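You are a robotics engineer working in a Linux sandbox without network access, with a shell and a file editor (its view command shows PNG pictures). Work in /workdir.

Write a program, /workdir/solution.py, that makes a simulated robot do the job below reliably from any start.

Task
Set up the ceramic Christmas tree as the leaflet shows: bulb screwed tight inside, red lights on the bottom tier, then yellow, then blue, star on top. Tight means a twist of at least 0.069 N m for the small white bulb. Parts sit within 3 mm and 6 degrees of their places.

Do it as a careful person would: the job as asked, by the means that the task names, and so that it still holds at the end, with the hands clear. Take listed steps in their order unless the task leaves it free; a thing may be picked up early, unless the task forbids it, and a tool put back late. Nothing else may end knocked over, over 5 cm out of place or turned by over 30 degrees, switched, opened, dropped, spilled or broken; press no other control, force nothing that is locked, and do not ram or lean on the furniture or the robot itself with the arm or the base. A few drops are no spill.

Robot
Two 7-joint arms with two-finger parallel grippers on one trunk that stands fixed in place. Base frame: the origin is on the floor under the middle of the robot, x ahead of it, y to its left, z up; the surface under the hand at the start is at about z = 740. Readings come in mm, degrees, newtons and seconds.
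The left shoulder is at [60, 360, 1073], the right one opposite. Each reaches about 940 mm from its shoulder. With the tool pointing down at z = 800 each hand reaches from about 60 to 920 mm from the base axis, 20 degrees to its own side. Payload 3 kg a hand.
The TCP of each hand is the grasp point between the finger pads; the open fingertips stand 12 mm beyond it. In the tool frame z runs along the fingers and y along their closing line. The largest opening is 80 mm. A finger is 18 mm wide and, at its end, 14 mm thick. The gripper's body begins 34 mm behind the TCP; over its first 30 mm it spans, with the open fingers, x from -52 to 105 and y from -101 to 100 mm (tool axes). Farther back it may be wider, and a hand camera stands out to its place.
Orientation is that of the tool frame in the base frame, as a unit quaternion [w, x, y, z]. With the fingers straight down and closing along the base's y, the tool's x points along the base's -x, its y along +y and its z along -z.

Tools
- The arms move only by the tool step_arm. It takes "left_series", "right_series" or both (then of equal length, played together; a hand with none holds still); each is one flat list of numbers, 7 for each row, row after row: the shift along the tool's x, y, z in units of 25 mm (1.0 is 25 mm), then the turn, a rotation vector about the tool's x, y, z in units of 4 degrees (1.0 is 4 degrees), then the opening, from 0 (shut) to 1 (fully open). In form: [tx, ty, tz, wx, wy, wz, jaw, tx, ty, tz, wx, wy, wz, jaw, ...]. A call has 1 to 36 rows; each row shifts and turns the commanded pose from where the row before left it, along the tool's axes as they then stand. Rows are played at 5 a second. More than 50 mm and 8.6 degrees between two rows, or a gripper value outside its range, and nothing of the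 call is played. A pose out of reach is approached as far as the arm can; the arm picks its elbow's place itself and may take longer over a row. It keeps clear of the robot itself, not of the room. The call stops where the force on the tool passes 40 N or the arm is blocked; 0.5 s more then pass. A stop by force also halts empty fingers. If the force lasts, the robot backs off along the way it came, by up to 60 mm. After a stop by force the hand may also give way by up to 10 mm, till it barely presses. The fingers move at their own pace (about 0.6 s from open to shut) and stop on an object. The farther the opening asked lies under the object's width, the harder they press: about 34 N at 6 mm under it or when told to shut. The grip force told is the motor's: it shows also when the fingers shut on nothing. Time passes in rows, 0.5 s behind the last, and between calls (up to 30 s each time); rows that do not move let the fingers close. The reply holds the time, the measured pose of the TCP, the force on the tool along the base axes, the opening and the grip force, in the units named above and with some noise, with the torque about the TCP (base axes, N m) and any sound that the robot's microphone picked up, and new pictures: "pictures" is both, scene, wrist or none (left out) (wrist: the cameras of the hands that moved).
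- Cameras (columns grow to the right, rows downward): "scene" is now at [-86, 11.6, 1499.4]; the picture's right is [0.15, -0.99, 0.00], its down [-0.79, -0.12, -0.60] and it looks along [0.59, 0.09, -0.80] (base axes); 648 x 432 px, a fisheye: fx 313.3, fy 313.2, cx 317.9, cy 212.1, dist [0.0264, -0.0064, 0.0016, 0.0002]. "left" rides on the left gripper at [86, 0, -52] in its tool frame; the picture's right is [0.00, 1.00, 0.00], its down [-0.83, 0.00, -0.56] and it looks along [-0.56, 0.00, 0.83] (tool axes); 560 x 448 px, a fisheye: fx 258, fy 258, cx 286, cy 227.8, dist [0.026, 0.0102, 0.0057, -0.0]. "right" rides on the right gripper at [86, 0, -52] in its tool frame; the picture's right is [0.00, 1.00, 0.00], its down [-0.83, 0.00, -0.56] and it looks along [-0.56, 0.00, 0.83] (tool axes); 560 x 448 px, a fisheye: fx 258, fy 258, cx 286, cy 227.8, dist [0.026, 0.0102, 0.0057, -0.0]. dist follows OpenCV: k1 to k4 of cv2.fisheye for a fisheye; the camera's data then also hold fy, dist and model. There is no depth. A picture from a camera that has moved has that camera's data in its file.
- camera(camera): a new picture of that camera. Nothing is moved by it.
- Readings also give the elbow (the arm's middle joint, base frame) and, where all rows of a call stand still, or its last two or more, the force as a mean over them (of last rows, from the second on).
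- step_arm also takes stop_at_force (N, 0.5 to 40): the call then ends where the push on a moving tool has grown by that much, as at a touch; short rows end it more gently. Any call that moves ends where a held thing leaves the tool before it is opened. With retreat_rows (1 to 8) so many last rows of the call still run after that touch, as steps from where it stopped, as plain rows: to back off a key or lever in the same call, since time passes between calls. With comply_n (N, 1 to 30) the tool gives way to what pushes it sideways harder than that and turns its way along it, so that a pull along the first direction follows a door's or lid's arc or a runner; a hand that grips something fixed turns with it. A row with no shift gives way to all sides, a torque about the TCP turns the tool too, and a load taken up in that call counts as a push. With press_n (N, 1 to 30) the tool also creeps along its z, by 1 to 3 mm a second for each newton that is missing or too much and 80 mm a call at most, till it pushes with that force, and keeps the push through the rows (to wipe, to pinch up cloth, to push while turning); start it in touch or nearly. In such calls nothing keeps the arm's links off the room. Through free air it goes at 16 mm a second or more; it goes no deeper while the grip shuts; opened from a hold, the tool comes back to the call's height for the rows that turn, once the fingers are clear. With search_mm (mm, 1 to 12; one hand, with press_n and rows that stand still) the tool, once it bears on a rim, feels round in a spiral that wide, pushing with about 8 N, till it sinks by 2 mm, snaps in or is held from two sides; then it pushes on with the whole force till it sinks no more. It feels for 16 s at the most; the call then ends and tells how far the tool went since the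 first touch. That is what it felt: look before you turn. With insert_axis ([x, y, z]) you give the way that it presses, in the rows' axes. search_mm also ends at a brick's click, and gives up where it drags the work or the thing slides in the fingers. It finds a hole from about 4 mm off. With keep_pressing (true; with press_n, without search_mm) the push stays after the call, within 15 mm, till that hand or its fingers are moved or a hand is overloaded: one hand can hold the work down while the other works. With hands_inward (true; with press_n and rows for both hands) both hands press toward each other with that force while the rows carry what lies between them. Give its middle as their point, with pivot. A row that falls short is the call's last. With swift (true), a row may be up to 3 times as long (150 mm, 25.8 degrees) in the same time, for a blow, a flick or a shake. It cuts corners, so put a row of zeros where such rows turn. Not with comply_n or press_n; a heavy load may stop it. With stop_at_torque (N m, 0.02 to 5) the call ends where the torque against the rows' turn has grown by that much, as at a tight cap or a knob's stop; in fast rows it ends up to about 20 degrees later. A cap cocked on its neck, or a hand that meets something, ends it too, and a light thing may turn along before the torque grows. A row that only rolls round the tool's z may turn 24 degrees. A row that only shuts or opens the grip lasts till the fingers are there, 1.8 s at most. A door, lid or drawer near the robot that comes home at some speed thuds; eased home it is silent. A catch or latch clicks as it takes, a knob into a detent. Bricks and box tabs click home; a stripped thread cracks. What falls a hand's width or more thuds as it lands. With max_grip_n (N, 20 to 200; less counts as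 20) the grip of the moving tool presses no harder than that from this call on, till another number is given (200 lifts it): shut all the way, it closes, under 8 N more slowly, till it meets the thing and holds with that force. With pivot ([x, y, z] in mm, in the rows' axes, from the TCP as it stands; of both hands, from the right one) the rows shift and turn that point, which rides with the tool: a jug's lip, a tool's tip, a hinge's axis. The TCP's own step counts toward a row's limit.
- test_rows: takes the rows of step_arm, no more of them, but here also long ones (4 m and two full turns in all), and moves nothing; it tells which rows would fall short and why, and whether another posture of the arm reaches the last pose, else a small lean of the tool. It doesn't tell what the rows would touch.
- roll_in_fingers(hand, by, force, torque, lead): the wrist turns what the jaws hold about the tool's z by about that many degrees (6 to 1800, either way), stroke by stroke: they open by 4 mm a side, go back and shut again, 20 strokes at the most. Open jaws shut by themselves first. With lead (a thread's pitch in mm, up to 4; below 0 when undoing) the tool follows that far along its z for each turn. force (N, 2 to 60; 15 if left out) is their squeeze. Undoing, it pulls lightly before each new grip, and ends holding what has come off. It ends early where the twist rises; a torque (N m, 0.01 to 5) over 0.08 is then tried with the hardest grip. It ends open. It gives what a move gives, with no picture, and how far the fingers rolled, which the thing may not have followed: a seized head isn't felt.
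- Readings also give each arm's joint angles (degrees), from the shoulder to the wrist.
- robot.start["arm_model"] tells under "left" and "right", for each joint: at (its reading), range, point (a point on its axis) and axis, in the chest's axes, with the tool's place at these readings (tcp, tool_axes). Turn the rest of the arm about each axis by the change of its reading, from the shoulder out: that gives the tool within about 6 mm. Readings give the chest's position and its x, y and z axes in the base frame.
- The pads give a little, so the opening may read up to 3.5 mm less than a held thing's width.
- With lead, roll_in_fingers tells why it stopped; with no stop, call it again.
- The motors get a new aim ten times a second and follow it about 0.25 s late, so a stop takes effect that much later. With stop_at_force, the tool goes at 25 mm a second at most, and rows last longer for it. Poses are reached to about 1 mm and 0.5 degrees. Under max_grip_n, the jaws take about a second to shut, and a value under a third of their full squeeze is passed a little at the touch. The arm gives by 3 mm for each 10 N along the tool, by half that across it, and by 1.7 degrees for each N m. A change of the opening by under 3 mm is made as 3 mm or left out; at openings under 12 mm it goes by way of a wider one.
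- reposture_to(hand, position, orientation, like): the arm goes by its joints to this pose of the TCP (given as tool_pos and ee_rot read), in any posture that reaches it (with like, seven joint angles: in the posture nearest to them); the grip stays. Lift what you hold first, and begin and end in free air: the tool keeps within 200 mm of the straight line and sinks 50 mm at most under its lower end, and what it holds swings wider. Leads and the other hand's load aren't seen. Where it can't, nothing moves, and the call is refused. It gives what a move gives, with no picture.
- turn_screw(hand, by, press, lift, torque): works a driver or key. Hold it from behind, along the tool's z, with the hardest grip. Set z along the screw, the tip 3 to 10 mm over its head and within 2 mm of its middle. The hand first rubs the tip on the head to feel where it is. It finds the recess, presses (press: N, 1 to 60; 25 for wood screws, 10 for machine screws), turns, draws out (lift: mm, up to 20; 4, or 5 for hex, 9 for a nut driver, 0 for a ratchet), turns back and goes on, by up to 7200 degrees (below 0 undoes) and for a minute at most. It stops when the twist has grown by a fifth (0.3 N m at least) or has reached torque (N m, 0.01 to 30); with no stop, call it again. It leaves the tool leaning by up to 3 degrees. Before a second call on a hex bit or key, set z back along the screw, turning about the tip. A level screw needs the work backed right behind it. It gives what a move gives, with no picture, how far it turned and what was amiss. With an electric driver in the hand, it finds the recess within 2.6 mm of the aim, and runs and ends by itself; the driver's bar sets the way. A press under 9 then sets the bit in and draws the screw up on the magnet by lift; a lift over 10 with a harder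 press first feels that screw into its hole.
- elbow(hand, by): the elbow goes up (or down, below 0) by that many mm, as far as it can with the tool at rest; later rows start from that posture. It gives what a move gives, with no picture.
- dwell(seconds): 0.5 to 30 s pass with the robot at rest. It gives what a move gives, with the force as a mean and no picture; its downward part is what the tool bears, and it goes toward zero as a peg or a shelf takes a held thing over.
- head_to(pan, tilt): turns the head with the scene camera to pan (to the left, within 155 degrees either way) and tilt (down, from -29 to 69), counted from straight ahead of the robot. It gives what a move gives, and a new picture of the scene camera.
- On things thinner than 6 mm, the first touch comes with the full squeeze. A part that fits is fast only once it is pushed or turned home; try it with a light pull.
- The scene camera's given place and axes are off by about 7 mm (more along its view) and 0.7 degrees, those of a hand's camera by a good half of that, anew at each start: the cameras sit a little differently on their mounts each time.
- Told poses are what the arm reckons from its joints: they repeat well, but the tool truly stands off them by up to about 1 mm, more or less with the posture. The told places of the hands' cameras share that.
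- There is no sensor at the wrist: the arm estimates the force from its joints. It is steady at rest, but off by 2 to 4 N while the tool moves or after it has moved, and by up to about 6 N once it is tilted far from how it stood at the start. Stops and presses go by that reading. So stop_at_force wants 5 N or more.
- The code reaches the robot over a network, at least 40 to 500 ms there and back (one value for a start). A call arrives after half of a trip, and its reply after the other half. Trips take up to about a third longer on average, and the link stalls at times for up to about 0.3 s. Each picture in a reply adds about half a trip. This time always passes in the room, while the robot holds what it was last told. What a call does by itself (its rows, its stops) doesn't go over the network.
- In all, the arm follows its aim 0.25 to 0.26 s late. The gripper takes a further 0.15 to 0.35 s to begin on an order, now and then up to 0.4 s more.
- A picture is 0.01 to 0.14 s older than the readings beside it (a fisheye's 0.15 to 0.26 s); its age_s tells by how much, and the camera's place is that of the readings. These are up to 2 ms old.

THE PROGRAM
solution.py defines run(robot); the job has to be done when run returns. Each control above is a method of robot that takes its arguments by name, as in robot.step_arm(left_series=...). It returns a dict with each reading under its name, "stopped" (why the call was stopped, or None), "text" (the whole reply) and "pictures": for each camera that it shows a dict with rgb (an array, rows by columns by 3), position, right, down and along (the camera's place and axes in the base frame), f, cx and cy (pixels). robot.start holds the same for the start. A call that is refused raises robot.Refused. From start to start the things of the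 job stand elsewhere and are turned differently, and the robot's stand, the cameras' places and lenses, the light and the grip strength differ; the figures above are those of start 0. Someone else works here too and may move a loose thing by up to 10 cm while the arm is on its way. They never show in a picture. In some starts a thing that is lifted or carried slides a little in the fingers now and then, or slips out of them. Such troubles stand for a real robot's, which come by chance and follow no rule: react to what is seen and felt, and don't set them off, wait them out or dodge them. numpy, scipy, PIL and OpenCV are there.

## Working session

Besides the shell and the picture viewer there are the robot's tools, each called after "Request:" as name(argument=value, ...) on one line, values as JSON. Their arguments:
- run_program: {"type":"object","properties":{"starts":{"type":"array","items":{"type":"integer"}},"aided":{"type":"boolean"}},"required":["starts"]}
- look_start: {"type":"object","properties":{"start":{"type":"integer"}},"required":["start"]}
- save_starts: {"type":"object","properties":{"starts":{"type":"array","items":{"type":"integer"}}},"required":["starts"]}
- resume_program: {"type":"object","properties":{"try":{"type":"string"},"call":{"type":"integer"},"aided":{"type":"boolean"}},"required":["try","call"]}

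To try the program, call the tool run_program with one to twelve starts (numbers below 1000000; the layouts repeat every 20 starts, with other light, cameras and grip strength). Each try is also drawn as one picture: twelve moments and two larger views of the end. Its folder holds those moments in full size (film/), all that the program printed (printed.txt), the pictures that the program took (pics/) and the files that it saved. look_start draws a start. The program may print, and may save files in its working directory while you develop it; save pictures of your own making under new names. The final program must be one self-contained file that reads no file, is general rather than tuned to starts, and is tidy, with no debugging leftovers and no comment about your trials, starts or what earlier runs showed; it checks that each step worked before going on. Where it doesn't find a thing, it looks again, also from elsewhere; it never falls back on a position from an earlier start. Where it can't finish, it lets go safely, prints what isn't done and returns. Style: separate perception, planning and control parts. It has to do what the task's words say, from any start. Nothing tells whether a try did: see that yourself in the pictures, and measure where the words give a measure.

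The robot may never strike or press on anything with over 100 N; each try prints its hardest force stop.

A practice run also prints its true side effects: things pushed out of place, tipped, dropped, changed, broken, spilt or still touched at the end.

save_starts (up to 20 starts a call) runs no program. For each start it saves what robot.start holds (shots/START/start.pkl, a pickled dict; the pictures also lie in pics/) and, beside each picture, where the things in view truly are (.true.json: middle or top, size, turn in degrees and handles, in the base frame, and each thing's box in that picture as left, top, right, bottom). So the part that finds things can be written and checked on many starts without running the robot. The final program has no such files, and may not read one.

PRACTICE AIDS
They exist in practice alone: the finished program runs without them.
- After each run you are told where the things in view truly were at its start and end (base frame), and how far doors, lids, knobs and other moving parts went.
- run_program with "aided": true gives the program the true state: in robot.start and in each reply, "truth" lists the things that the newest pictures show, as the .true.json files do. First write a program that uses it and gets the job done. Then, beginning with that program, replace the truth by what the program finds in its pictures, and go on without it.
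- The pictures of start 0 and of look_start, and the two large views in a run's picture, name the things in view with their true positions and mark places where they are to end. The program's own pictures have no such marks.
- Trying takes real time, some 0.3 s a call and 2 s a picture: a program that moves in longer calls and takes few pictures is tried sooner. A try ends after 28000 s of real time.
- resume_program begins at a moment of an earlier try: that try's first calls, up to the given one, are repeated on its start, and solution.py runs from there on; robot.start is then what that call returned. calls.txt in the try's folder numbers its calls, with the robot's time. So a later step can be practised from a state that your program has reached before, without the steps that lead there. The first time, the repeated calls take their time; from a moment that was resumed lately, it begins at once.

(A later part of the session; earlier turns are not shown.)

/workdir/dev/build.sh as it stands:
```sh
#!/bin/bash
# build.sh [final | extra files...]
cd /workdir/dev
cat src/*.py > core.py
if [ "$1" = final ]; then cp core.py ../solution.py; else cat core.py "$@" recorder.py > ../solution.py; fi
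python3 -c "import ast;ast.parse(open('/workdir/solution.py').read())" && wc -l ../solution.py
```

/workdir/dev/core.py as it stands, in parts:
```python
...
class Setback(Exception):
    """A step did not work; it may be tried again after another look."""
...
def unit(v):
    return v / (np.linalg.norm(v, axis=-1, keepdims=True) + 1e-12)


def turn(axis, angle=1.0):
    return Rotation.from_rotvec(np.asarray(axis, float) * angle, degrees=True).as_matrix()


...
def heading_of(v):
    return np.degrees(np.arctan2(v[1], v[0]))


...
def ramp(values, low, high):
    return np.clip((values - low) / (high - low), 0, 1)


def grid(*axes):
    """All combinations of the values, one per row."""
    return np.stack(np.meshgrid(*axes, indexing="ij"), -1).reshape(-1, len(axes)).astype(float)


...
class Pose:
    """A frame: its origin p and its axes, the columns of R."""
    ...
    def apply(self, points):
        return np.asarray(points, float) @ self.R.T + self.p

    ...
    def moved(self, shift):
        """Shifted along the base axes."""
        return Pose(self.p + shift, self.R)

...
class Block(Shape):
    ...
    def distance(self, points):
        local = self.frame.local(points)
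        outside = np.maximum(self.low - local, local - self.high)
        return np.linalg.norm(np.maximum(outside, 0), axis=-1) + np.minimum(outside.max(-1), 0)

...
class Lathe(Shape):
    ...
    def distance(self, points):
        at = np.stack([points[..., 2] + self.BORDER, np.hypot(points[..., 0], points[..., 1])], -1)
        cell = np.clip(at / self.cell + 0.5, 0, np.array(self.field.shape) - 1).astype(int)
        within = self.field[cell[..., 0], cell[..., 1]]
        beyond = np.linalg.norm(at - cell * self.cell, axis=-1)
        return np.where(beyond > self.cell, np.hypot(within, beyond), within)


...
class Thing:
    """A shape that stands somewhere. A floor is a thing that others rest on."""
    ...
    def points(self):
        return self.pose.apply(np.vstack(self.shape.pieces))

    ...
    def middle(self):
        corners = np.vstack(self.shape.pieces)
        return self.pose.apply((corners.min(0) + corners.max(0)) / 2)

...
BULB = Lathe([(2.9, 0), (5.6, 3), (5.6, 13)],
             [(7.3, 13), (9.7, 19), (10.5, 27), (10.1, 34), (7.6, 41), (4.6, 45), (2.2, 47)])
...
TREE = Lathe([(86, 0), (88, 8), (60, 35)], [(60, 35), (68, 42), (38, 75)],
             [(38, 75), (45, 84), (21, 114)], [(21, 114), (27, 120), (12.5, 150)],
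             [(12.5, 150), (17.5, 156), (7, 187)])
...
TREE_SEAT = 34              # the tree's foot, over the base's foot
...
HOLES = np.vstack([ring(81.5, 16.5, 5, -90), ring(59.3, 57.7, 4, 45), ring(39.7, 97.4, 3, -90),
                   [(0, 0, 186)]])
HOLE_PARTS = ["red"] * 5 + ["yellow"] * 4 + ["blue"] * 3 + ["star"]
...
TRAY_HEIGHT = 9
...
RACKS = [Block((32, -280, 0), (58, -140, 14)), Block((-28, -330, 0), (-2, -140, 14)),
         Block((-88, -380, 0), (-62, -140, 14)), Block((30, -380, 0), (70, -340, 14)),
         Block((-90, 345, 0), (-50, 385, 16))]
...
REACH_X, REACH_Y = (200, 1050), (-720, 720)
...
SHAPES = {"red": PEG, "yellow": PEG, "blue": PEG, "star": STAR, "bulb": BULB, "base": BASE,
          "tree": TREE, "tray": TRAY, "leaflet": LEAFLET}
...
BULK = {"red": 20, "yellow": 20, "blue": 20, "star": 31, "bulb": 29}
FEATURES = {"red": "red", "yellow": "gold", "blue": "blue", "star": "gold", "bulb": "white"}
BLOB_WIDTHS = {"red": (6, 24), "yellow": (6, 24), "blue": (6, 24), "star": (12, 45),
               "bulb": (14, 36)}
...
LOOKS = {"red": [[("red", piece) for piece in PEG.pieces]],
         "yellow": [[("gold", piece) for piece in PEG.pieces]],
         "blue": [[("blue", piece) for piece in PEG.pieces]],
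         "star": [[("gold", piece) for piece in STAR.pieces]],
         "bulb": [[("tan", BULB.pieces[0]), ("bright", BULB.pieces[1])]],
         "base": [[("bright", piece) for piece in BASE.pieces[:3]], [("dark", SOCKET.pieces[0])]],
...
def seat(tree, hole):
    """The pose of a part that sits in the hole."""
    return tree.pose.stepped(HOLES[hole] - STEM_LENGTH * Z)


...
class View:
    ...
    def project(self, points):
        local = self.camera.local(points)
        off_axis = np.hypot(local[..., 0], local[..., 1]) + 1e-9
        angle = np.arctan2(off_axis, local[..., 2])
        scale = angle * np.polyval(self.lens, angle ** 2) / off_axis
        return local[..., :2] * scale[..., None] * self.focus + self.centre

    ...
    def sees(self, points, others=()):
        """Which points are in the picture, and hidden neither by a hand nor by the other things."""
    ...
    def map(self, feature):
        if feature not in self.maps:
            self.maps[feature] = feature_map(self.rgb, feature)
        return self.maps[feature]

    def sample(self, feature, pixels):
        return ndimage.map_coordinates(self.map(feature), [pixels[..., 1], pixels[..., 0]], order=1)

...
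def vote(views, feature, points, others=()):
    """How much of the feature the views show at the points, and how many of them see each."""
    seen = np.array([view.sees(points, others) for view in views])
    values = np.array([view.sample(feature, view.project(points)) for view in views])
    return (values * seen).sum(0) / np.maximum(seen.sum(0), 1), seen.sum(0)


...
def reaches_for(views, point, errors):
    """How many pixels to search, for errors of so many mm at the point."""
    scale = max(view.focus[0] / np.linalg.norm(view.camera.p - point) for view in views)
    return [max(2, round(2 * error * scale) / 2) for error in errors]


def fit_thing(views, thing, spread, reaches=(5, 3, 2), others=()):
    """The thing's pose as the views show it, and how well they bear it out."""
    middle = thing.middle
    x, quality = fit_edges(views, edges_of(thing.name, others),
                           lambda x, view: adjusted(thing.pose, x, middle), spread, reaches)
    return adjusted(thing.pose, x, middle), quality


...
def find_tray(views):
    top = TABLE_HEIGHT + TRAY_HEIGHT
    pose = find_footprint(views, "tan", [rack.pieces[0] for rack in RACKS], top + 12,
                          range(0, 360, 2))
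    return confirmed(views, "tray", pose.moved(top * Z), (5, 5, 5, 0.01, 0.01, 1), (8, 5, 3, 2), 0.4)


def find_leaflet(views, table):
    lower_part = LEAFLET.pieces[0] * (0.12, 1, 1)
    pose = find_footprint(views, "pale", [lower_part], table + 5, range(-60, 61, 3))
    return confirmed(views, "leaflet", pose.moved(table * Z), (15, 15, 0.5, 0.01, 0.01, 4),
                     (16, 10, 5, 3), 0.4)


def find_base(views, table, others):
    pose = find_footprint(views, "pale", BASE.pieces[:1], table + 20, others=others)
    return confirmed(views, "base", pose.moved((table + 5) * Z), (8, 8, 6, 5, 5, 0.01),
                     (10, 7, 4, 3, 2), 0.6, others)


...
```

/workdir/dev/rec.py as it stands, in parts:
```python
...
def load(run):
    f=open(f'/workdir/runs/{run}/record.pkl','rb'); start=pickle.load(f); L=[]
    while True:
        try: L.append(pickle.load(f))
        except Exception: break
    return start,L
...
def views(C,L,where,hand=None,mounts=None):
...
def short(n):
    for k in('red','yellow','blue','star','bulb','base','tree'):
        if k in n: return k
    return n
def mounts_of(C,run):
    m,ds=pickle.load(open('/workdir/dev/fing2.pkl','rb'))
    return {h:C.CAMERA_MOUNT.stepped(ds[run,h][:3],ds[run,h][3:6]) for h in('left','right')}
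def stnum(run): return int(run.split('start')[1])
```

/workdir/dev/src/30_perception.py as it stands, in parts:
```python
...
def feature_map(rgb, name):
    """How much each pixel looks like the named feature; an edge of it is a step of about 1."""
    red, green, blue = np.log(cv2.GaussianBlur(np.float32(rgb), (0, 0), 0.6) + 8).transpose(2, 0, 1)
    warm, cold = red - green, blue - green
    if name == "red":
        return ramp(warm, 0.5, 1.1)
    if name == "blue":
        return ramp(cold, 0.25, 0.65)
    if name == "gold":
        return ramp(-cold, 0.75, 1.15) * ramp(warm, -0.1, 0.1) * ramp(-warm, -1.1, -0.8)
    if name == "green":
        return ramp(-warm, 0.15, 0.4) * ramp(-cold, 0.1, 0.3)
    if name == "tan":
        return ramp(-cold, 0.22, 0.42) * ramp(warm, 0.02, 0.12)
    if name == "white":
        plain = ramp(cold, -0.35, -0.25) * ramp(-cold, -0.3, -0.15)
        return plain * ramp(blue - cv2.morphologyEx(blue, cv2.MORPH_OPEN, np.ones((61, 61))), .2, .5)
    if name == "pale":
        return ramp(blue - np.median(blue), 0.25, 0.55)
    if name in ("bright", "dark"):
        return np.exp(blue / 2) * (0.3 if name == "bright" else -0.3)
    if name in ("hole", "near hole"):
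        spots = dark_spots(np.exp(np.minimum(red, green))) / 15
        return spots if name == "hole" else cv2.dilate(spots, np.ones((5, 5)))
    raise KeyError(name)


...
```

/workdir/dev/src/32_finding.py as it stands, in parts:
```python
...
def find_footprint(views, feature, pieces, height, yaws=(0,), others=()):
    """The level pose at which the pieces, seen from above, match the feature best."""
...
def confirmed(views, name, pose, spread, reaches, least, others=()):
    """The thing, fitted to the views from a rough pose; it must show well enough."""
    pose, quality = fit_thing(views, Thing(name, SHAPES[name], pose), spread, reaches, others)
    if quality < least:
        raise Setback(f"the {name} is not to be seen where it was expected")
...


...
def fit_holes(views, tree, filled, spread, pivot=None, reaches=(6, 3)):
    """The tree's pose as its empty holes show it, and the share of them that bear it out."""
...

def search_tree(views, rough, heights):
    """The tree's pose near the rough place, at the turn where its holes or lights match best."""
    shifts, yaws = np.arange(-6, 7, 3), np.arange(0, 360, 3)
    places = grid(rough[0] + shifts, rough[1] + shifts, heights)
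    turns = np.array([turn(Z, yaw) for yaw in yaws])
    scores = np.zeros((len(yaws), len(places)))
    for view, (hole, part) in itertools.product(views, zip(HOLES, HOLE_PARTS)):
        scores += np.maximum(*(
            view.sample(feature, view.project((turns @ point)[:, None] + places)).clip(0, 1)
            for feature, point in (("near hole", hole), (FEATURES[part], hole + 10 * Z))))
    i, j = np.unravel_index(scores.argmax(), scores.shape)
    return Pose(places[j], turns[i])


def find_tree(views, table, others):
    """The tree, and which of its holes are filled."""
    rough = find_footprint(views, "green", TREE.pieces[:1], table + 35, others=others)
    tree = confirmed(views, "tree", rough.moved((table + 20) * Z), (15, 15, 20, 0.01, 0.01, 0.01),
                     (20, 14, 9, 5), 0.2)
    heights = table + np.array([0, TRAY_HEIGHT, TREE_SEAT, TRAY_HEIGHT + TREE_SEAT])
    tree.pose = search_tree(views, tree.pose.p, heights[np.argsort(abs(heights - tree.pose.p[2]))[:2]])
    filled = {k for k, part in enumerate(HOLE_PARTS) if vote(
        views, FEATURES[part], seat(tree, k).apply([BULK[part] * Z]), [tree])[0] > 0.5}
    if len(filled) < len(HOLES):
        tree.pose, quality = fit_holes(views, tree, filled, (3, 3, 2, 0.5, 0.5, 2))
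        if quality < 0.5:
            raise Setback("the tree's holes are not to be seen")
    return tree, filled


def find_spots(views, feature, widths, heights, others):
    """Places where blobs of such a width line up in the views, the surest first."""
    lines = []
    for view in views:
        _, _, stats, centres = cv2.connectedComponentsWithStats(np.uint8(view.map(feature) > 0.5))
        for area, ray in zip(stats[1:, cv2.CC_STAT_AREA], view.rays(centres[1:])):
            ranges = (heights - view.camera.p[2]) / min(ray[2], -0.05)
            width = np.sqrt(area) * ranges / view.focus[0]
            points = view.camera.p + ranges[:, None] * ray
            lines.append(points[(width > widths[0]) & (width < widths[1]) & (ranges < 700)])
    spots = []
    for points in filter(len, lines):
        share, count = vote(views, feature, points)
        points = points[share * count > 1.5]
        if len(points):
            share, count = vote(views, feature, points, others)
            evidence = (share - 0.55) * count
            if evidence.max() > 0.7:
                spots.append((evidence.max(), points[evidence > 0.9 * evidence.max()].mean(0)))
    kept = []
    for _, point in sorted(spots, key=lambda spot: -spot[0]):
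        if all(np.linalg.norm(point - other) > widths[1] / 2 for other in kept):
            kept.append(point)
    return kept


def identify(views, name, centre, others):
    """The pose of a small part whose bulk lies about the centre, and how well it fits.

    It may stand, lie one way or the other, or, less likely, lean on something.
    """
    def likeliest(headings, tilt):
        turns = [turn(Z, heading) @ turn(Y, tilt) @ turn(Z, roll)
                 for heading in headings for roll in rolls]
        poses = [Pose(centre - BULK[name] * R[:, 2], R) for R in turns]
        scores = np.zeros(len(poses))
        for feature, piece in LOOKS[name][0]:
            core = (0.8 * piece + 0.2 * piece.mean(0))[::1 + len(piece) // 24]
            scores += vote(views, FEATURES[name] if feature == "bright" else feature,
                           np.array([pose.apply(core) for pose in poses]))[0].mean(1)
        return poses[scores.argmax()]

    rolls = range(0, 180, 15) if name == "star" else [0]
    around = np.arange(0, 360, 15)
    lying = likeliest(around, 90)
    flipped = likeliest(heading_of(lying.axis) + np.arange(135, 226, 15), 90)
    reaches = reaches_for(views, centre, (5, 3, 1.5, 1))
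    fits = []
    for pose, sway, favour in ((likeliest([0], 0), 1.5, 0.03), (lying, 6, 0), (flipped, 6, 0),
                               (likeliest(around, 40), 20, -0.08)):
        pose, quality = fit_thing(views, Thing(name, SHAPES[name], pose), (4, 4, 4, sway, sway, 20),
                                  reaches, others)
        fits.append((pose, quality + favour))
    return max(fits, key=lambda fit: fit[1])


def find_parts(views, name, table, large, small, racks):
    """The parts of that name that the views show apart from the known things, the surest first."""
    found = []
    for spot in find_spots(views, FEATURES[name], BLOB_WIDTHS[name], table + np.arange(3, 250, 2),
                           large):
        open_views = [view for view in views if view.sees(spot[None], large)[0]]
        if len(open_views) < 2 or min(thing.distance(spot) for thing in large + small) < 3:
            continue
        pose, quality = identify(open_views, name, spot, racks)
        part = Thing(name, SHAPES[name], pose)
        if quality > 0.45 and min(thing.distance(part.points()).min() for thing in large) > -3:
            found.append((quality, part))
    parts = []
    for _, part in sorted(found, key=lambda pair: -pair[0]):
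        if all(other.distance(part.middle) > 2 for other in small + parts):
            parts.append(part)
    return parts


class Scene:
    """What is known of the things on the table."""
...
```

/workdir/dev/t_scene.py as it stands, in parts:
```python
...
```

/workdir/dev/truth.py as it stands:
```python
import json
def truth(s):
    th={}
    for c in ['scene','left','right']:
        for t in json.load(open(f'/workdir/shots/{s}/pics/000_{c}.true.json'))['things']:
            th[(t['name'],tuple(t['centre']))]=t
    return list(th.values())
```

```bash
cd /workdir/dev; python3 - <<'E'
import re
f='src/32_finding.py'; s=open(f).read()
a=s.index('def search_tree'); b=s.index('def find_spots')
s=s[:a]+'''def search_tree(views, rough, heights):
    """The few poses near the rough place at which the tree's holes or lights match best."""
    shifts, yaws = np.arange(-6, 7, 3), np.arange(0, 360, 3)
    places = grid(rough[0] + shifts, rough[1] + shifts, heights)
    turns = np.array([turn(Z, yaw) for yaw in yaws])
    scores = np.zeros((len(yaws), len(places)))
    for view, (hole, part) in itertools.product(views, zip(HOLES, HOLE_PARTS)):
        mouths = (turns @ hole)[:, None] + places
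        middles = mouths.mean(1)
        weights = view.sees(middles) * ramp(unit(view.camera.p - middles)[:, 2], 0.4, 0.8)
        scores += weights[:, None] * np.maximum(
            view.sample("near hole", view.project(mouths)).clip(0, 1),
            view.sample(FEATURES[part], view.project(mouths + 10 * Z)))
    best = scores.max(1)
    peaks = np.flatnonzero(best == ndimage.maximum_filter1d(best, 7, mode="wrap"))
    return [Pose(places[scores[i].argmax()], turns[i]) for i in peaks[np.argsort(-best[peaks])[:4]]]


def find_tree(views, table, others):
    """The tree, and which of its holes are filled."""
    def refined(pose):
        tree = Thing("tree", TREE, pose)
        filled = {k for k, part in enumerate(HOLE_PARTS) if vote(
            views, FEATURES[part], seat(tree, k).apply([BULK[part] * Z]), [tree])[0] > 0.5}
        tree.pose, quality = fit_holes(views, tree, filled, (3, 3, 2, 0.5, 0.5, 2))
        return quality + (1 - quality) * len(filled) / len(HOLES), tree, filled

    rough = find_footprint(views, "green", TREE.pieces[:1], table + 35, others=others)
    rough = confirmed(views, "tree", rough.moved((table + 20) * Z), (15, 15, 20, 0.01, 0.01, 0.01),
                      (20, 14, 9, 5), 0.2).pose.p
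    heights = table + np.array([0, TRAY_HEIGHT, TREE_SEAT, TRAY_HEIGHT + TREE_SEAT])
    poses = search_tree(views, rough, heights[np.argsort(abs(heights - rough[2]))[:2]])
    quality, tree, filled = max(map(refined, poses), key=lambda fit: fit[0])
    if quality < 0.5:
        raise Setback("the tree's holes are not to be seen")
    return tree, filled


'''+s[b:]
open(f,'w').write(s)
E
./build.sh collect1.py; cat > d2.py <<'E'
from shp0 import *
import cProfile,pstats
for run in ['015_start22','015_start23']:
    st,L=load(run); T=truth(stnum(run)%20); V=views(C,L,'survey',None,mounts_of(C,run))
    print([(t['centre'],t['yaw']) for t in T if 'bulb' in t['name']])
    pr=cProfile.Profile(); pr.enable(); S=Scene(V); pr.disable()
    large=[S.leaflet,S.tree,S.base]
    for spot in find_spots(V,'white',BLOB_WIDTHS['bulb'],S.height+np.arange(3,250,2),large):
        ov=[v for v in V if v.sees(spot[None],large)[0]]
        if len(ov)<2: print(spot.round(),'few'); continue
        pose,q=identify(ov,'bulb',spot,S.racks); part=Thing('bulb',BULB,pose)
        print(spot.round(),len(ov),part.middle.round(),round(pose.tilt),round(heading_of(pose.axis)),round(q,2),[round(t.distance(part.points()).min(),1) for t in large],[round(float(t.distance(spot)),1) for t in large])
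pstats.Stats(pr).sort_stats('cumtime').print_stats(22)
E
python3 d2.py 2>&1 | cut -c1-150
```

```text
1207 ../solution.py
[([742.0, 558.0, 759.0], 45.0)]
[730.  64. 846.] 7 [735.  66. 842.] 0 2 0.15 [np.float64(133.1), np.float64(271.3), np.float64(86.4)] [154.2, 282.6, 95.5]
[575. 155. 780.] 8 [567. 164. 771.] 12 -56 0.26 [np.float64(278.0), np.float64(142.1), np.float64(29.4)] [281.3, 161.2, 37.5]
[719.  22. 869.] 6 [718.  26. 881.] 83 -120 0.17 [np.float64(166.3), np.float64(299.1), np.float64(116.6)] [173.6, 319.6, 130.5]
[592. 342. 767.] 6 [592. 346. 754.] 0 157 0.76 [np.float64(259.5), np.float64(-8.0), np.float64(57.0)] [270.2, 5.3, 63.9]
[620. 370. 807.] 6 [620. 375. 794.] 0 -118 0.68 [np.float64(236.7), np.float64(-12.4), np.float64(79.4)] [250.0, 7.8, 88.4]
[512. 402. 767.] 6 [514. 406. 754.] 1 -108 0.77 [np.float64(339.9), np.float64(-8.0), np.float64(144.6)] [352.3, 4.2, 153.0]
[673. 398. 763.] 6 [675. 407. 755.] 34 -116 0.69 [np.float64(180.6), np.float64(-9.0), np.float64(95.5)] [191.8, 2.5, 101.6]
[626. -98. 866.] 6 [625. -99. 871.] 90 11 0.13 [np.float64(238.2), np.float64(408.5), np.float64(220.2)] [256.4, 418.9, 230.9]
[ 632. -114.  831.] 7 [ 631. -114.  832.] 1 44 0.13 [np.float64(230.8), np.float64(421.6), np.float64(231.4)] [240.6, 431.6, 241.0]
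[659. -76. 866.] 5 [660. -75. 846.] 0 17 0.2 [np.float64(199.9), np.float64(387.7), np.float64(194.0)] [224.3, 400.7, 208.8]
[537. 400. 808.] 5 [539. 404. 796.] 1 -118 0.78 [np.float64(318.8), np.float64(-11.9), np.float64(133.6)] [332.4, 7.4, 142.4]
[572. 215. 756.] 7 [566. 212. 751.] 88 90 0.59 [np.float64(280.4), np.float64(83.1), np.float64(20.9)] [284.1, 102.5, 24.0]
[563. 400. 845.] 4 [563. 404. 834.] 1 -138 0.75 [np.float64(302.8), np.float64(-11.5), np.float64(128.3)] [317.1, 4.9, 136.3]
[583. 177. 744.] 8 [580. 179. 748.] 0 42 0.23 [np.float64(264.5), np.float64(125.8), np.float64(12.0)] [271.7, 138.9, 21.1]
[633. 363. 938.] 4 [634. 363. 940.] 90 -179 0.13 [np.float64(273.4), np.float64(54.1), np.float64(138.6)] [294.4, 67.4, 145.7]
[564. -49. 872.] 6 [568. -50. 865.] 1 -179 0.19 [np.float64(290.1), np.float64(360.9), np.float64(187.9)] [309.1, 371.2, 200.3]
[584. 457. 898.] 3 [585. 465. 895.] 87 -79 0.21 [np.float64(314.2), np.float64(-2.7), np.float64(177.0)] [328.3, 13.3, 192.2]
[634. 256. 909.] 3 [634. 259. 906.] 1 102 0.21 [np.float64(259.5), np.float64(102.9), np.float64(72.7)] [275.2, 115.8, 96.2]
[730. 789. 752.] 3 [737. 788. 746.] 1 114 0.32 [np.float64(421.1), np.float64(260.3), np.float64(481.9)] [434.9, 269.4, 492.6]
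[819.  37. 828.] 5 [818.  39. 818.] 0 -56 0.14 [np.float64(48.5), np.float64(327.1), np.float64(142.6)] [68.0, 340.1, 155.3]
[716. 756. 789.] 3 [713. 758. 785.] 93 -86 0.47 [np.float64(390.3), np.float64(214.4), np.float64(437.5)] [410.0, 235.6, 458.9]
[729. 766. 775.] 3 [729. 768. 780.] 91 -96 0.34 [np.float64(394.6), np.float64(228.1), np.float64(449.1)] [414.0, 247.6, 469.3]
[748. 798. 748.] 3 [742. 795. 738.] 1 136 0.34 [np.float64(426.2), np.float64(268.6), np.float64(489.2)] [438.5, 284.3, 503.9]
[691. 198. 927.] 5 [692. 198. 932.] 91 111 0.11 [np.float64(222.8), np.float64(151.1), np.float64(105.7)] [233.3, 168.8, 111.3]
[717. 598. 769.] 3 [714. 592. 765.] 93 11 0.21 [np.float64(250.3), np.float64(73.3), np.float64(284.3)] [267.5, 97.9, 302.7]
[581. 597. 765.] 3 [580. 595. 764.] 89 169 0.2 [np.float64(336.2), np.float64(48.8), np.float64(289.9)] [359.7, 59.5, 304.8]
[479. 776. 874.] 2 [479. 778. 872.] 0 60 0.42 [np.float64(560.0), np.float64(252.4), np.float64(499.5)] [569.6, 260.8, 507.9]
[612. 690. 926.] 2 [606. 689. 921.] 1 -9 0.28 [np.float64(429.3), np.float64(166.2), np.float64(396.7)] [440.5, 175.6, 408.3]
[165. 463. 745.] 2 [158. 462. 750.] 90 91 0.31 [np.float64(699.7), np.float64(310.0), np.float64(455.3)] [703.1, 313.3, 463.8]
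[741. 473. 910.] 3 [738. 467. 910.] 89 75 0.14 [np.float64(202.0), np.float64(99.3), np.float64(186.0)] [212.6, 105.4, 212.4]
[815. -60. 745.] 6 [805. -65. 748.] 97 75 0.22 [np.float64(30.1), np.float64(401.5), np.float64(203.6)] [34.3, 420.7, 222.7]
[([648.0, 273.0, 759.0], -33.0)]
[477. 172. 766.] 8 [475. 158. 765.] 91 96 0.28 [np.float64(261.0), np.float64(44.1), np.float64(76.7)] [268.7, 51.4, 90.8]
[ 480. -229.  763.] 6 [ 486. -227.  762.] 0 -46 0.26 [np.float64(272.8), np.float64(429.3), np.float64(267.2)] [289.5, 442.3, 282.3]
[482. 288. 846.] 6 [482. 292. 834.] 1 -79 0.54 [np.float64(264.4), np.float64(-9.4), np.float64(154.6)] [279.5, 7.1, 163.3]
[437. 269. 764.] 5 [437. 273. 752.] 0 -38 0.72 [np.float64(294.0), np.float64(-6.7), np.float64(164.1)] [305.0, 3.5, 172.2]
[547. 287. 805.] 5 [547. 292. 794.] 1 -9 0.75 [np.float64(192.9), np.float64(-12.0), np.float64(115.2)] [204.7, 5.7, 122.2]
[461. 282. 800.] 5 [461. 283. 793.] 1 -105 0.73 [np.float64(274.6), np.float64(-13.1), np.float64(156.8)] [286.7, 0.5, 167.2]
[687.  14. 898.] 5 [686.  18. 898.] 0 71 0.16 [np.float64(118.7), np.float64(254.0), np.float64(79.5)] [133.2, 266.8, 97.5]
[ 595. -158.  942.] 6 [ 594. -152.  940.] 1 143 0.12 [np.float64(226.1), np.float64(378.1), np.float64(201.4)] [241.6, 393.9, 222.1]
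[654.  38. 845.] 7 [650.  41. 835.] 1 -72 0.13 [np.float64(116.9), np.float64(208.1), np.float64(32.7)] [133.9, 224.7, 50.1]
[ 475. -270.  810.] 6 [ 477. -274.  809.] 92 71 0.13 [np.float64(294.3), np.float64(465.9), np.float64(303.0)] [311.9, 485.1, 323.6]
[565. 235. 896.] 6 [564. 233. 897.] 0 -20 0.1 [np.float64(214.7), np.float64(79.0), np.float64(95.3)] [228.8, 91.8, 111.7]
[543. 370. 814.] 4 [540. 376. 802.] 0 77 0.5 [np.float64(229.5), np.float64(-9.2), np.float64(192.6)] [237.8, 9.6, 197.5]
[535.  26. 957.] 4 [537.  21. 950.] 1 26 0.19 [np.float64(273.8), np.float64(212.8), np.float64(128.1)] [293.5, 218.6, 154.3]
[428. 366. 766.] 4 [432. 356. 765.] 96 109 0.4 [np.float64(308.8), np.float64(-16.0), np.float64(214.1)] [331.4, 0.5, 245.9]
[464. 367. 827.] 3 [469. 370. 816.] 1 -89 0.33 [np.float64(292.0), np.float64(-14.5), np.float64(219.8)] [308.8, 9.0, 231.4]
[725. 139. 780.] 6 [737. 139. 771.] 0 -4 0.2 [np.float64(6.4), np.float64(179.9), np.float64(29.2)] [35.4, 181.9, 35.2]
[456. 255. 982.] 3 [456. 253. 981.] 3 -11 0.25 [np.float64(350.6), np.float64(78.4), np.float64(206.5)] [364.7, 86.1, 225.2]
[513. 416. 803.] 3 [516. 423. 801.] 90 -133 0.24 [np.float64(274.9), np.float64(9.9), np.float64(239.4)] [283.5, 23.2, 248.3]
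[494. 345. 984.] 3 [492. 345. 981.] 0 -136 0.15 [np.float64(329.8), np.float64(22.3), np.float64(239.3)] [344.1, 35.8, 256.7]
[531. 426. 875.] 4 [534. 432. 871.] 93 -134 0.1 [np.float64(287.9), np.float64(54.1), np.float64(248.6)] [298.7, 69.9, 259.2]
[694. 689. 786.] 3 [689. 686. 775.] 0 165 0.24 [np.float64(422.6), np.float64(278.9), np.float64(481.4)] [435.9, 294.6, 495.6]
[633. 175. 986.] 3 [628. 177. 988.] 2 -20 0.23 [np.float64(208.0), np.float64(136.0), np.float64(150.5)] [216.6, 145.0, 171.0]
[545. 476. 824.] 4 [541. 477. 814.] 0 60 0.16 [np.float64(294.3), np.float64(55.3), np.float64(287.4)] [304.2, 69.3, 296.8]
[536. 418. 757.] 3 [543. 414. 755.] 91 134 0.19 [np.float64(228.4), np.float64(-3.4), np.float64(210.9)] [260.2, 8.0, 238.9]
[607. 232. 874.] 5 [612. 229. 874.] 88 118 0.11 [np.float64(163.6), np.float64(81.7), np.float64(76.2)] [180.8, 87.5, 87.4]
[465. -89. 749.] 8 [458. -89. 746.] 96 71 0.35 [np.float64(286.1), np.float64(281.8), np.float64(157.8)] [292.1, 304.1, 174.4]
[543. 401. 850.] 4 [545. 402. 840.] 0 166 0.29 [np.float64(249.1), np.float64(28.3), np.float64(218.6)] [265.7, 42.8, 229.0]
[519. -36. 921.] 5 [522. -40. 919.] 90 84 0.2 [np.float64(277.0), np.float64(250.4), np.float64(135.5)] [291.4, 268.3, 150.4]
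[460. 753. 874.] 2 [455. 768. 875.] 95 -76 0.28 [np.float64(576.8), np.float64(311.5), np.float64(578.6)] [583.7, 318.5, 585.4]
[595. 703. 903.] 2 [601. 704. 905.] 86 106 0.33 [np.float64(464.1), np.float64(266.8), np.float64(494.3)] [488.6, 284.4, 516.7]
[712. 654. 827.] 2 [709. 652. 819.] 0 -178 0.27 [np.float64(388.0), np.float64(262.9), np.float64(451.5)] [400.2, 277.2, 464.4]
[708. 606. 878.] few
[726. 622. 860.] few
[788. 273. 945.] 2 [789. 266. 938.] 93 99 0.41 [np.float64(44.8), np.float64(196.1), np.float64(169.1)] [59.6, 207.1, 189.7]
[451. 142. 983.] 2 [454. 143. 976.] 0 83 0.18 [np.float64(353.5), np.float64(130.4), np.float64(173.9)] [374.3, 138.2, 200.6]
[ 725. -173.  985.] 2 [ 720. -169.  992.] 90 -126 0.27 [np.float64(142.8), np.float64(429.6), np.float64(252.6)] [151.3, 448.6, 265.2]
[513. 636. 958.] 2 [521. 632. 951.] 92 121 0.23 [np.float64(451.5), np.float64(198.3), np.float64(448.5)] [484.1, 219.6, 477.9]
[569. 572. 835.] 4 [569. 583. 833.] 0 137 0.25 [np.float64(367.9), np.float64(149.5), np.float64(385.1)] [369.9, 150.8, 385.1]
[629. 715. 759.] 4 [633. 715. 757.] 0 60 0.11 [np.float64(459.5), np.float64(281.5), np.float64(507.2)] [471.2, 290.8, 518.0]
         15174004 function calls in 30.338 seconds

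   Ordered by: cumulative time
   List reduced from 287 to 22 due to restriction <22>

   ncalls  tottime  percall  cumtime  percall filename:lineno(function)
        1    0.000    0.000   30.338   30.338 /workdir/dev/core.py:786(__init__)
        1    0.000    0.000   26.304   26.304 /workdir/dev/core.py:795(update)
        5    0.002    0.000   22.462    4.492 /workdir/dev/core.py:764(find_parts)
       52    0.007    0.000   20.335    0.391 /workdir/dev/core.py:734(identify)
      212    0.003    0.000   17.978    0.085 /workdir/dev/core.py:543(fit_thing)
      212    0.057    0.000   17.963    0.085 /workdir/dev/core.py:503(fit_edges)
    19276    1.233    0.000   12.040    0.001 /workdir/dev/core.py:409(sees)
   197724    0.194    0.000    9.802    0.000 /workdir/dev/core.py:219(hides)
    16152    0.072    0.000    9.262    0.001 /workdir/dev/core.py:481(edges)
     1022    0.025    0.000    8.426    0.008 /workdir/dev/core.py:442(vote)
   191172    2.559    0.000    6.565    0.000 /workdir/dev/core.py:142(hides)
      857    0.131    0.000    6.558    0.008 /workdir/dev/core.py:490(solve)
    15410    0.075    0.000    6.238    0.000 /workdir/dev/core.py:494(<genexpr>)
   281140    2.603    0.000    6.227    0.000 /workdir/dev/core.py:395(project)
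    13796    0.842    0.000    6.178    0.000 /workdir/dev/core.py:509(misfit)
        4    0.058    0.015    5.661    1.415 /workdir/dev/core.py:577(find_footprint)
     4560    0.887    0.000    5.126    0.001 /workdir/dev/core.py:451(silhouette)
   829289    4.006    0.000    4.006    0.000 {method 'reduce' of 'numpy.ufunc' objects}
      208    0.051    0.000    3.487    0.017 /workdir/dev/core.py:739(likeliest)
  1160404    3.023    0.000    3.192    0.000 /workdir/dev/core.py:90(local)
        1    0.000    0.000    3.026    3.026 /workdir/dev/core.py:610(find_tray)
```

```bash
cd /workdir/dev; cat > d3.py <<'E'
from shp0 import *
I=[]
for run in ['015_start22','015_start23']:
    st,L=load(run); T=truth(stnum(run)%20); V=views(C,L,'survey',None,mounts_of(C,run))
    c=np.array([t['centre'] for t in T if 'bulb' in t['name']][0])
    a=[];b=[]
    for v in V:
        u=v.project(c); k=3; A=np.array([[k,0,95-k*u[0]],[0,k,95-k*u[1]]])
        a.append(cv2.warpAffine(v.rgb,A,(190,190))[::-1,::-1]); b.append(np.uint8(cv2.warpAffine(v.map('white'),A,(190,190))*255)[::-1,::-1,None].repeat(3,2))
    I+=[np.hstack(a),np.hstack(b)]
cv2.imwrite('a.png',np.vstack(I)[...,::-1])
E
python3 d3.py
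```

```text
(no output)
```

View /workdir/dev/a.png

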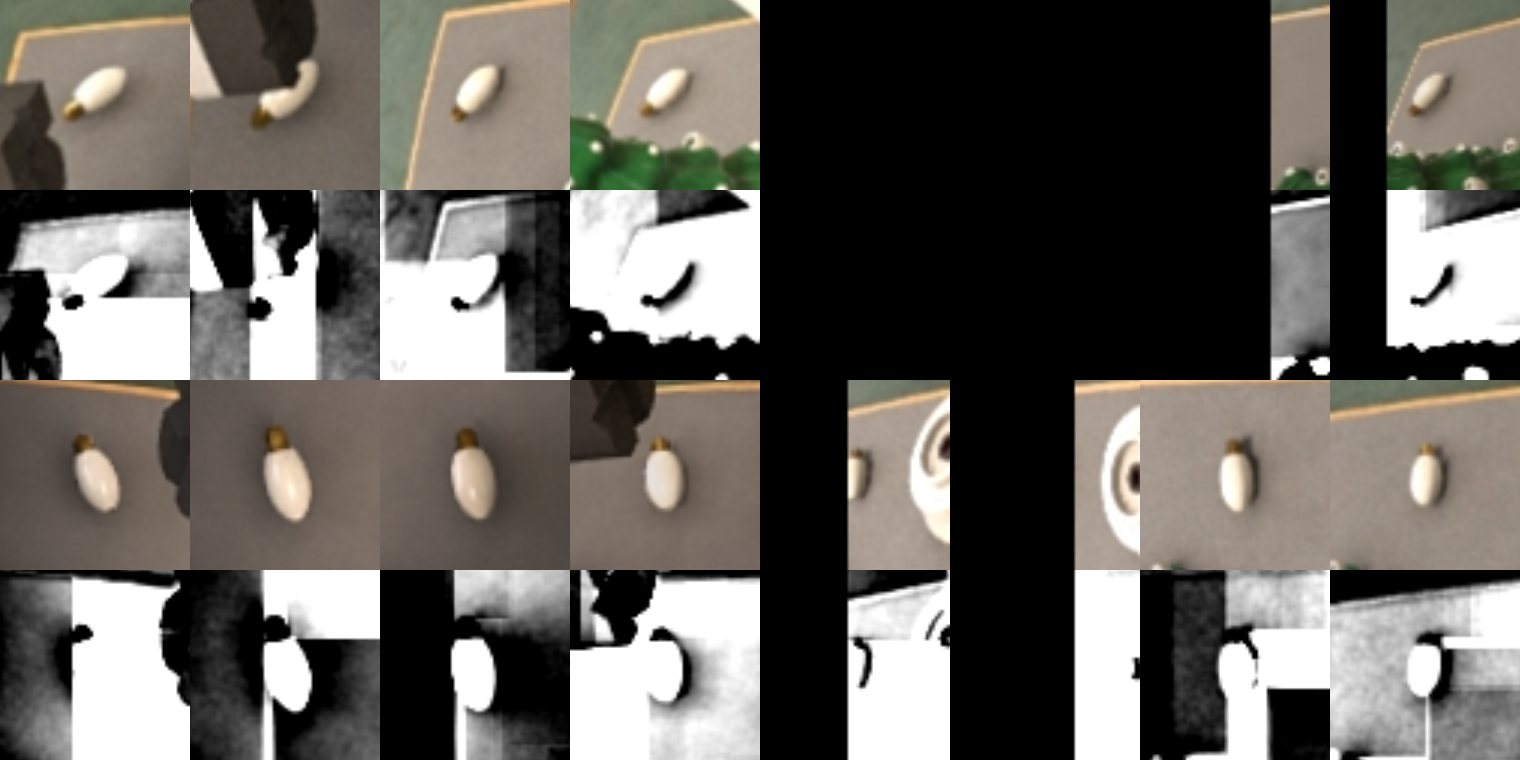

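```bash
cd /workdir/dev; python3 - <<'E'
f='src/30_perception.py'; s=open(f).read()
s=s.replace('''        plain = ramp(cold, -0.35, -0.25) * ramp(-cold, -0.3, -0.15)
        return plain * ramp(blue - cv2.morphologyEx(blue, cv2.MORPH_OPEN, np.ones((61, 61))), .2, .5)
''','''        plain = ramp(cold, -0.35, -0.25) * ramp(-cold, -0.3, -0.15)
        ground = np.log(cv2.medianBlur(np.uint8(rgb[..., 2]), 61) + 8.0)
        return plain * ramp(blue - np.maximum(ground, np.median(blue)), 0.15, 0.4)
''')
open(f,'w').write(s)
E
./build.sh collect1.py; cat > d2.py <<'E'
from shp0 import *
for run in RUNS:
    st,L=load(run); T=truth(stnum(run)%20); V=views(C,L,'survey',None,mounts_of(C,run))
    c=np.array([t['centre'] for t in T if 'bulb' in t['name']][0])
    tray=find_tray(V); table=tray.pose.p[2]-9; leaf=find_leaflet(V,table); tree,_=find_tree(V,table,[leaf]); base=find_base(V,table,[leaf,tree])
    large=[leaf,tree,base]; racks=[Thing("rack", rack, tray.pose) for rack in RACKS]; s=run[-2:]
    tt=[t for t in T if 'ceramic' in t['name']][0]; s+=' tree %s %.1f'%((tree.pose.p-[*tt['centre'][:2],749]).round(1),heading_of(tree.pose.R[:,0])-tt['yaw'])
    sp=find_spots(V,'white',BLOB_WIDTHS['bulb'],table+np.arange(3,250,2),large); s+=' n%d'%len(sp)
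    for spot in sp:
        ov=[v for v in V if v.sees(spot[None],large)[0]]
        if len(ov)<2 or min(t.distance(spot) for t in large)<8: continue
        pose,q=identify(ov,'bulb',spot,racks); part=Thing('bulb',BULB,pose); e=np.linalg.norm(part.middle-c)
        cap=vote(ov,'tan',pose.apply([[0,0,7]]),racks)[0][0]; gl=vote(ov,'white',pose.apply([[0,0,20],[5,0,27],[-5,0,27],[0,5,27],[0,-5,27],[0,0,40]]),racks)[0].min()
        if q>0.35 or e<15: s+=' [%s q%.2f c%.1f g%.1f]'%('e%.0f'%e if e<15 else part.middle.round(),q,cap,gl)
    print(s,flush=True)
E
python3 d2.py
```

```text
1208 ../solution.py
20 tree [-1.3  1.8 -0.2] -0.4 n8 [e1 q0.93 c0.3 g0.8] [[477.  49. 742.] q0.56 c0.4 g0.1] [[ 136. -358.  762.] q0.41 c0.0 g0.5]
21 tree [ 2.1  0.3 -0.2] -0.0 n8 [e4 q0.82 c0.7 g1.0]
22 tree [-3.   0.1  0.6] -0.3 n9 [e4 q0.99 c1.0 g0.9] [e2 q0.97 c1.0 g0.9] [[566. 205. 749.] q0.68 c0.4 g0.0]
23 tree [-1.8 -0.7  0.3] -0.4 n11 [e1 q0.98 c0.8 g1.0] [[ 136. -351.  766.] q0.64 c0.0 g0.0] [[ 145. -352.  778.] q0.54 c0.0 g0.0]
26 tree [-1.3  1.9 -0.4] -0.1 n7 [e4 q0.93 c0.9 g0.9]
30 tree [-2.4  0.6 -0.3] 0.1 n11 [e1 q0.95 c1.0 g0.8] [[ 146. -351.  777.] q0.61 c0.0 g0.0]
31 tree [-1.3 -0.2 -0.7] 0.3 n13 [e1 q0.95 c0.6 g0.9] [[520. 170. 845.] q0.45 c0.0 g0.2] [[530. 214. 796.] q0.66 c0.0 g0.4] [[450. 148. 841.] q0.45 c0.0 g0.1] [[446. 231. 793.] q0.69 c0.0 g0.3]
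32 tree [-4.2 -2.   2.7] -0.0 n5 [e2 q0.93 c1.0 g0.9] [[701.  26. 980.] q0.43 c0.0 g0.0] [[521. 116. 750.] q0.52 c0.7 g0.2]
33 tree [ 3.1 -0.2 -0.1] -0.3 n11 [e4 q0.92 c1.0 g0.9] [[547. 292. 840.] q0.41 c0.0 g0.3] [[477.  -2. 751.] q0.50 c0.2 g0.0] [[472.  66. 755.] q0.49 c0.6 g0.1] [[471.  12. 742.] q0.42 c0.6 g0.3] [[132. 371. 757.] q0.54 c0.0 g0.9]
34 tree [-2.1  1.  -0.6] 0.2 n7 [e1 q0.93 c1.0 g0.9] [[488.  -4. 749.] q0.63 c0.5 g0.0]
36 tree [ 1.  -1.   0.5] 0.5 n8 [e2 q0.77 c0.7 g0.4] [e7 q0.91 c1.0 g0.9] [[ 138. -348.  768.] q0.58 c0.0 g1.0]
37 tree [ 1.1  0.4 -0.8] 0.1 n8 [e2 q0.92 c0.3 g1.0] [[556. 200. 842.] q0.40 c0.0 g0.2]
```

```bash
cd /workdir/dev; python3 - <<'E'
f='src/32_finding.py'; s=open(f).read()
a=s.index('def identify'); b=s.index('def find_parts')
s=s[:a]+'''def coloured_share(views, name, poses, others=()):
    """How much of a small part's inside shows its colours, at each of the poses."""
    shares = []
    for feature, piece in LOOKS[name][0]:
        core = (0.75 * piece + 0.25 * piece.mean(0))[::1 + len(piece) // 24]
        share, count = vote(views, FEATURES[name] if feature == "bright" else feature,
                            np.array([pose.apply(core) for pose in poses]), others)
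        shares.append(np.where(count > 0, share, 0.7).mean(1))
    return np.mean(shares, 0)


def identify(views, name, centre, others):
    """The pose of a small part whose bulk lies about the centre, and how well it fits.

    It may stand, lie one way or the other, or, less likely, lean on something.
    """
    def likeliest(headings, tilt):
        turns = [turn(Z, heading) @ turn(Y, tilt) @ turn(Z, roll)
                 for heading in headings for roll in rolls]
        poses = [Pose(centre - BULK[name] * R[:, 2], R) for R in turns]
        return poses[coloured_share(views, name, poses).argmax()]

    rolls = range(0, 180, 15) if name == "star" else [0]
    around = np.arange(0, 360, 15)
    lying = likeliest(around, 90)
    flipped = likeliest(heading_of(lying.axis) + np.arange(135, 226, 15), 90)
    reaches = reaches_for(views, centre, (5, 3, 1.5, 1))
    fits = []
    for pose, sway, favour in ((likeliest([0], 0), 1.5, 0.03), (lying, 6, 0), (flipped, 6, 0),
                               (likeliest(around, 40), 20, -0.08)):
        pose, quality = fit_thing(views, Thing(name, SHAPES[name], pose), (4, 4, 4, sway, sway, 20),
                                  reaches, others)
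        fits.append((pose, (2 * quality + coloured_share(views, name, [pose], others)[0]) / 3 + favour))
        if DEBUG: print('   ',name,centre.round(),'t%.0f q%.2f s%.2f'%(pose.tilt,quality,coloured_share(views, name, [pose], others)[0]))
    return max(fits, key=lambda fit: fit[1])

DEBUG=0
'''+s[b:]
s=s.replace('''            lines.append(points[(width > widths[0]) & (width < widths[1]) & (ranges < 700)])''','''            lines.append(points[(width > widths[0]) & (width < widths[1]) & (ranges < 700)
                                & (points[:, 0] > REACH_X[0])])''')
open(f,'w').write(s)
E
./build.sh collect1.py; (python3 t_scene.py 014_start20 014_start21 015_start22 015_start23 015_start26 015_start30 > o1.txt 2>&1 &) ; python3 t_scene.py 015_start31 015_start32 015_start33 015_start34 015_start36 015_start37 > o2.txt 2>&1; sleep 8; cat o1.txt o2.txt
```

```text
1216 ../solution.py
20 n=14 set() (bul e1 t86/90 h-133 y1) 17s
21 n=14 set() (bul e4 t89/90 h-3 y87) (red e1 t91/90 h-9 y-100) 15s
22 n=14 set() (bul e4 t85/90 h-46 y45) (red e2 t85/90 h178 y-90) (yel e1 t15/0 h-135 y-57) (blu e1 t20/0 h-136 y126) 20s
23 n=14 set() (bul e1 t86/90 h-166 y-33) (red e3 t91/90 h-15 y-104) 24s
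26 n=14 set() (bul e4 t84/90 h-35 y56) (yel e4 t13/0 h134 y100) 22s
30 n=14 set() (bul e1 t87/88 h56 y-28) (yel e7 t94/90 h172 y79) 25s
31 n=14 set() (bul e1 t83/90 h-142 y-52) (blu e2 t93/90 h-13 y-102) 21s
32 n=14 set() (bul e2 t89/90 h100 y-170) (yel e1 t81/90 h-153 y124) 19s
33 n=14 set() (bul e4 t88/90 h135 y-134) (red e6 t91/90 h0 y-89) 24s
34 n=14 set() (bul e1 t89/90 h44 y132) (blu e5 t90/90 h179 y-90) 24s
36 n=14 set() (bul e7 t89/90 h85 y175) 24s
37 n=14 set() (bul e2 t86/90 h-98 y-8) (red e1 t87/90 h26 y-64) (blu e2 t104/102 h18 y105) 24s
```

```bash
cd /workdir/dev; python3 - <<'E'
f='src/32_finding.py'; s=open(f).read()
s=s.replace('''    for pose, sway, favour in ((likeliest([0], 0), 1.5, 0.03), (lying, 6, 0), (flipped, 6, 0),
                               (likeliest(around, 40), 20, -0.08)):
''','''    for pose, sway, favour in ((likeliest([0], 0), 0.5, 0.03), (lying, 6, 0), (flipped, 6, 0),
                               (likeliest(around, 40), 20, -0.1)):
''')
s=s.replace('''        if DEBUG: print('   ',name,centre.round(),'t%.0f q%.2f s%.2f'%(pose.tilt,quality,coloured_share(views, name, [pose], others)[0]))
''','').replace('\nDEBUG=0\n','\n\n')
open(f,'w').write(s)
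E
python3 - <<'E'
import sys; sys.path.insert(0,'/workdir/dev')
from rec import *
for s in range(20):
    T=truth(s); g=lambda n:[t for t in T if short(t['name'])==n]
    b=g('base')[0]; st=g('star')[0]; tr=g('tree')[0]
    print(s,len(T),'base',b['centre'],b['tilt'],'tree',tr['centre'][:2],'star',st['tilt'],st['foot_top_z'][0],[(short(t['name'])[:3],t['tilt'],t['foot_top_z'][0]) for t in T if 'peg' in t['name'] and t['tilt']>1])
E
ls /workdir/runs; cat /workdir/runs/015_start22/calls.txt | head -12 | cut -c1-200
```

```text
0 16 base [552.0, -7.0, 770.0] 0 tree [494.0, 219.0] star 0 752.0 []
1 16 base [591.0, 110.0, 770.0] 0 tree [519.0, 379.0] star 0 752.0 [('red', 90, 747.0)]
2 16 base [659.0, 211.0, 770.0] 0 tree [596.0, 429.0] star 0 752.0 [('red', 90, 747.0)]
3 16 base [641.0, 107.0, 770.0] 0 tree [501.0, 330.0] star 0 752.0 [('red', 90, 738.0)]
4 16 base [618.0, 5.0, 770.0] 0 tree [666.0, 292.0] star 0 752.0 []
5 16 base [546.0, 119.0, 770.0] 0 tree [693.0, 351.0] star 0 752.0 [('yel', 90, 738.0)]
6 16 base [458.0, 112.0, 770.0] 8 tree [645.0, 201.0] star 0 752.0 []
7 16 base [517.0, 122.0, 770.0] 0 tree [567.0, 358.0] star 0 752.0 []
8 16 base [627.0, 66.0, 770.0] 0 tree [587.0, 239.0] star 0 752.0 [('yel', 90, 738.0)]
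9 16 base [724.0, 129.0, 770.0] 0 tree [666.0, 365.0] star 0 752.0 [('red', 90, 738.0)]
10 16 base [692.0, 49.0, 770.0] 0 tree [679.0, 266.0] star 0 752.0 [('yel', 90, 746.0)]
11 16 base [494.0, -32.0, 770.0] 0 tree [480.0, 181.0] star 0 752.0 [('blu', 90, 737.0)]
12 16 base [707.0, 257.0, 770.0] 0 tree [698.0, 480.0] star 0 752.0 [('yel', 90, 747.0)]
13 16 base [629.0, -27.0, 770.0] 0 tree [587.0, 282.0] star 0 752.0 [('red', 90, 746.0)]
14 16 base [581.0, -15.0, 770.0] 0 tree [597.0, 178.0] star 0 752.0 [('blu', 90, 746.0)]
15 16 base [625.0, 86.0, 770.0] 0 tree [632.0, 301.0] star 0 752.0 [('yel', 90, 738.0)]
16 16 base [717.0, 180.0, 770.0] 0 tree [600.0, 390.0] star 0 752.0 [('red', 7, 751.0)]
17 16 base [506.0, -14.0, 770.0] 0 tree [598.0, 202.0] star 0 752.0 [('red', 90, 740.0), ('blu', 102, 736.0)]
18 16 base [578.0, 52.0, 770.0] 0 tree [565.0, 290.0] star 0 752.0 [('red', 90, 738.0)]
19 16 base [509.0, 28.0, 770.0] 0 tree [641.0, 302.0] star 0 752.0 []
002_start1
003_start0
004_start0
005_start0
006_start0
007_start0
008_start0
009_start0
010_start0
011_start0
012_start0
013_start0
013_start11
013_start14
013_start17
013_start6
014_start20
014_start21
015_start22
015_start23
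015_start26
015_start30
015_start31
015_start32
015_start33
015_start34
015_start36
015_start37
1 1.6 s step_arm
2 3.1 s step_arm
3 4.9 s reposture_to
4 7.1 s reposture_to
5 9.3 s reposture_to
6 10.9 s step_arm
7 12.0 s step_arm
8 13.3 s step_arm
9 14.4 s step_arm
10 15.7 s step_arm
11 16.8 s step_arm
12 19.0 s reposture_to
```

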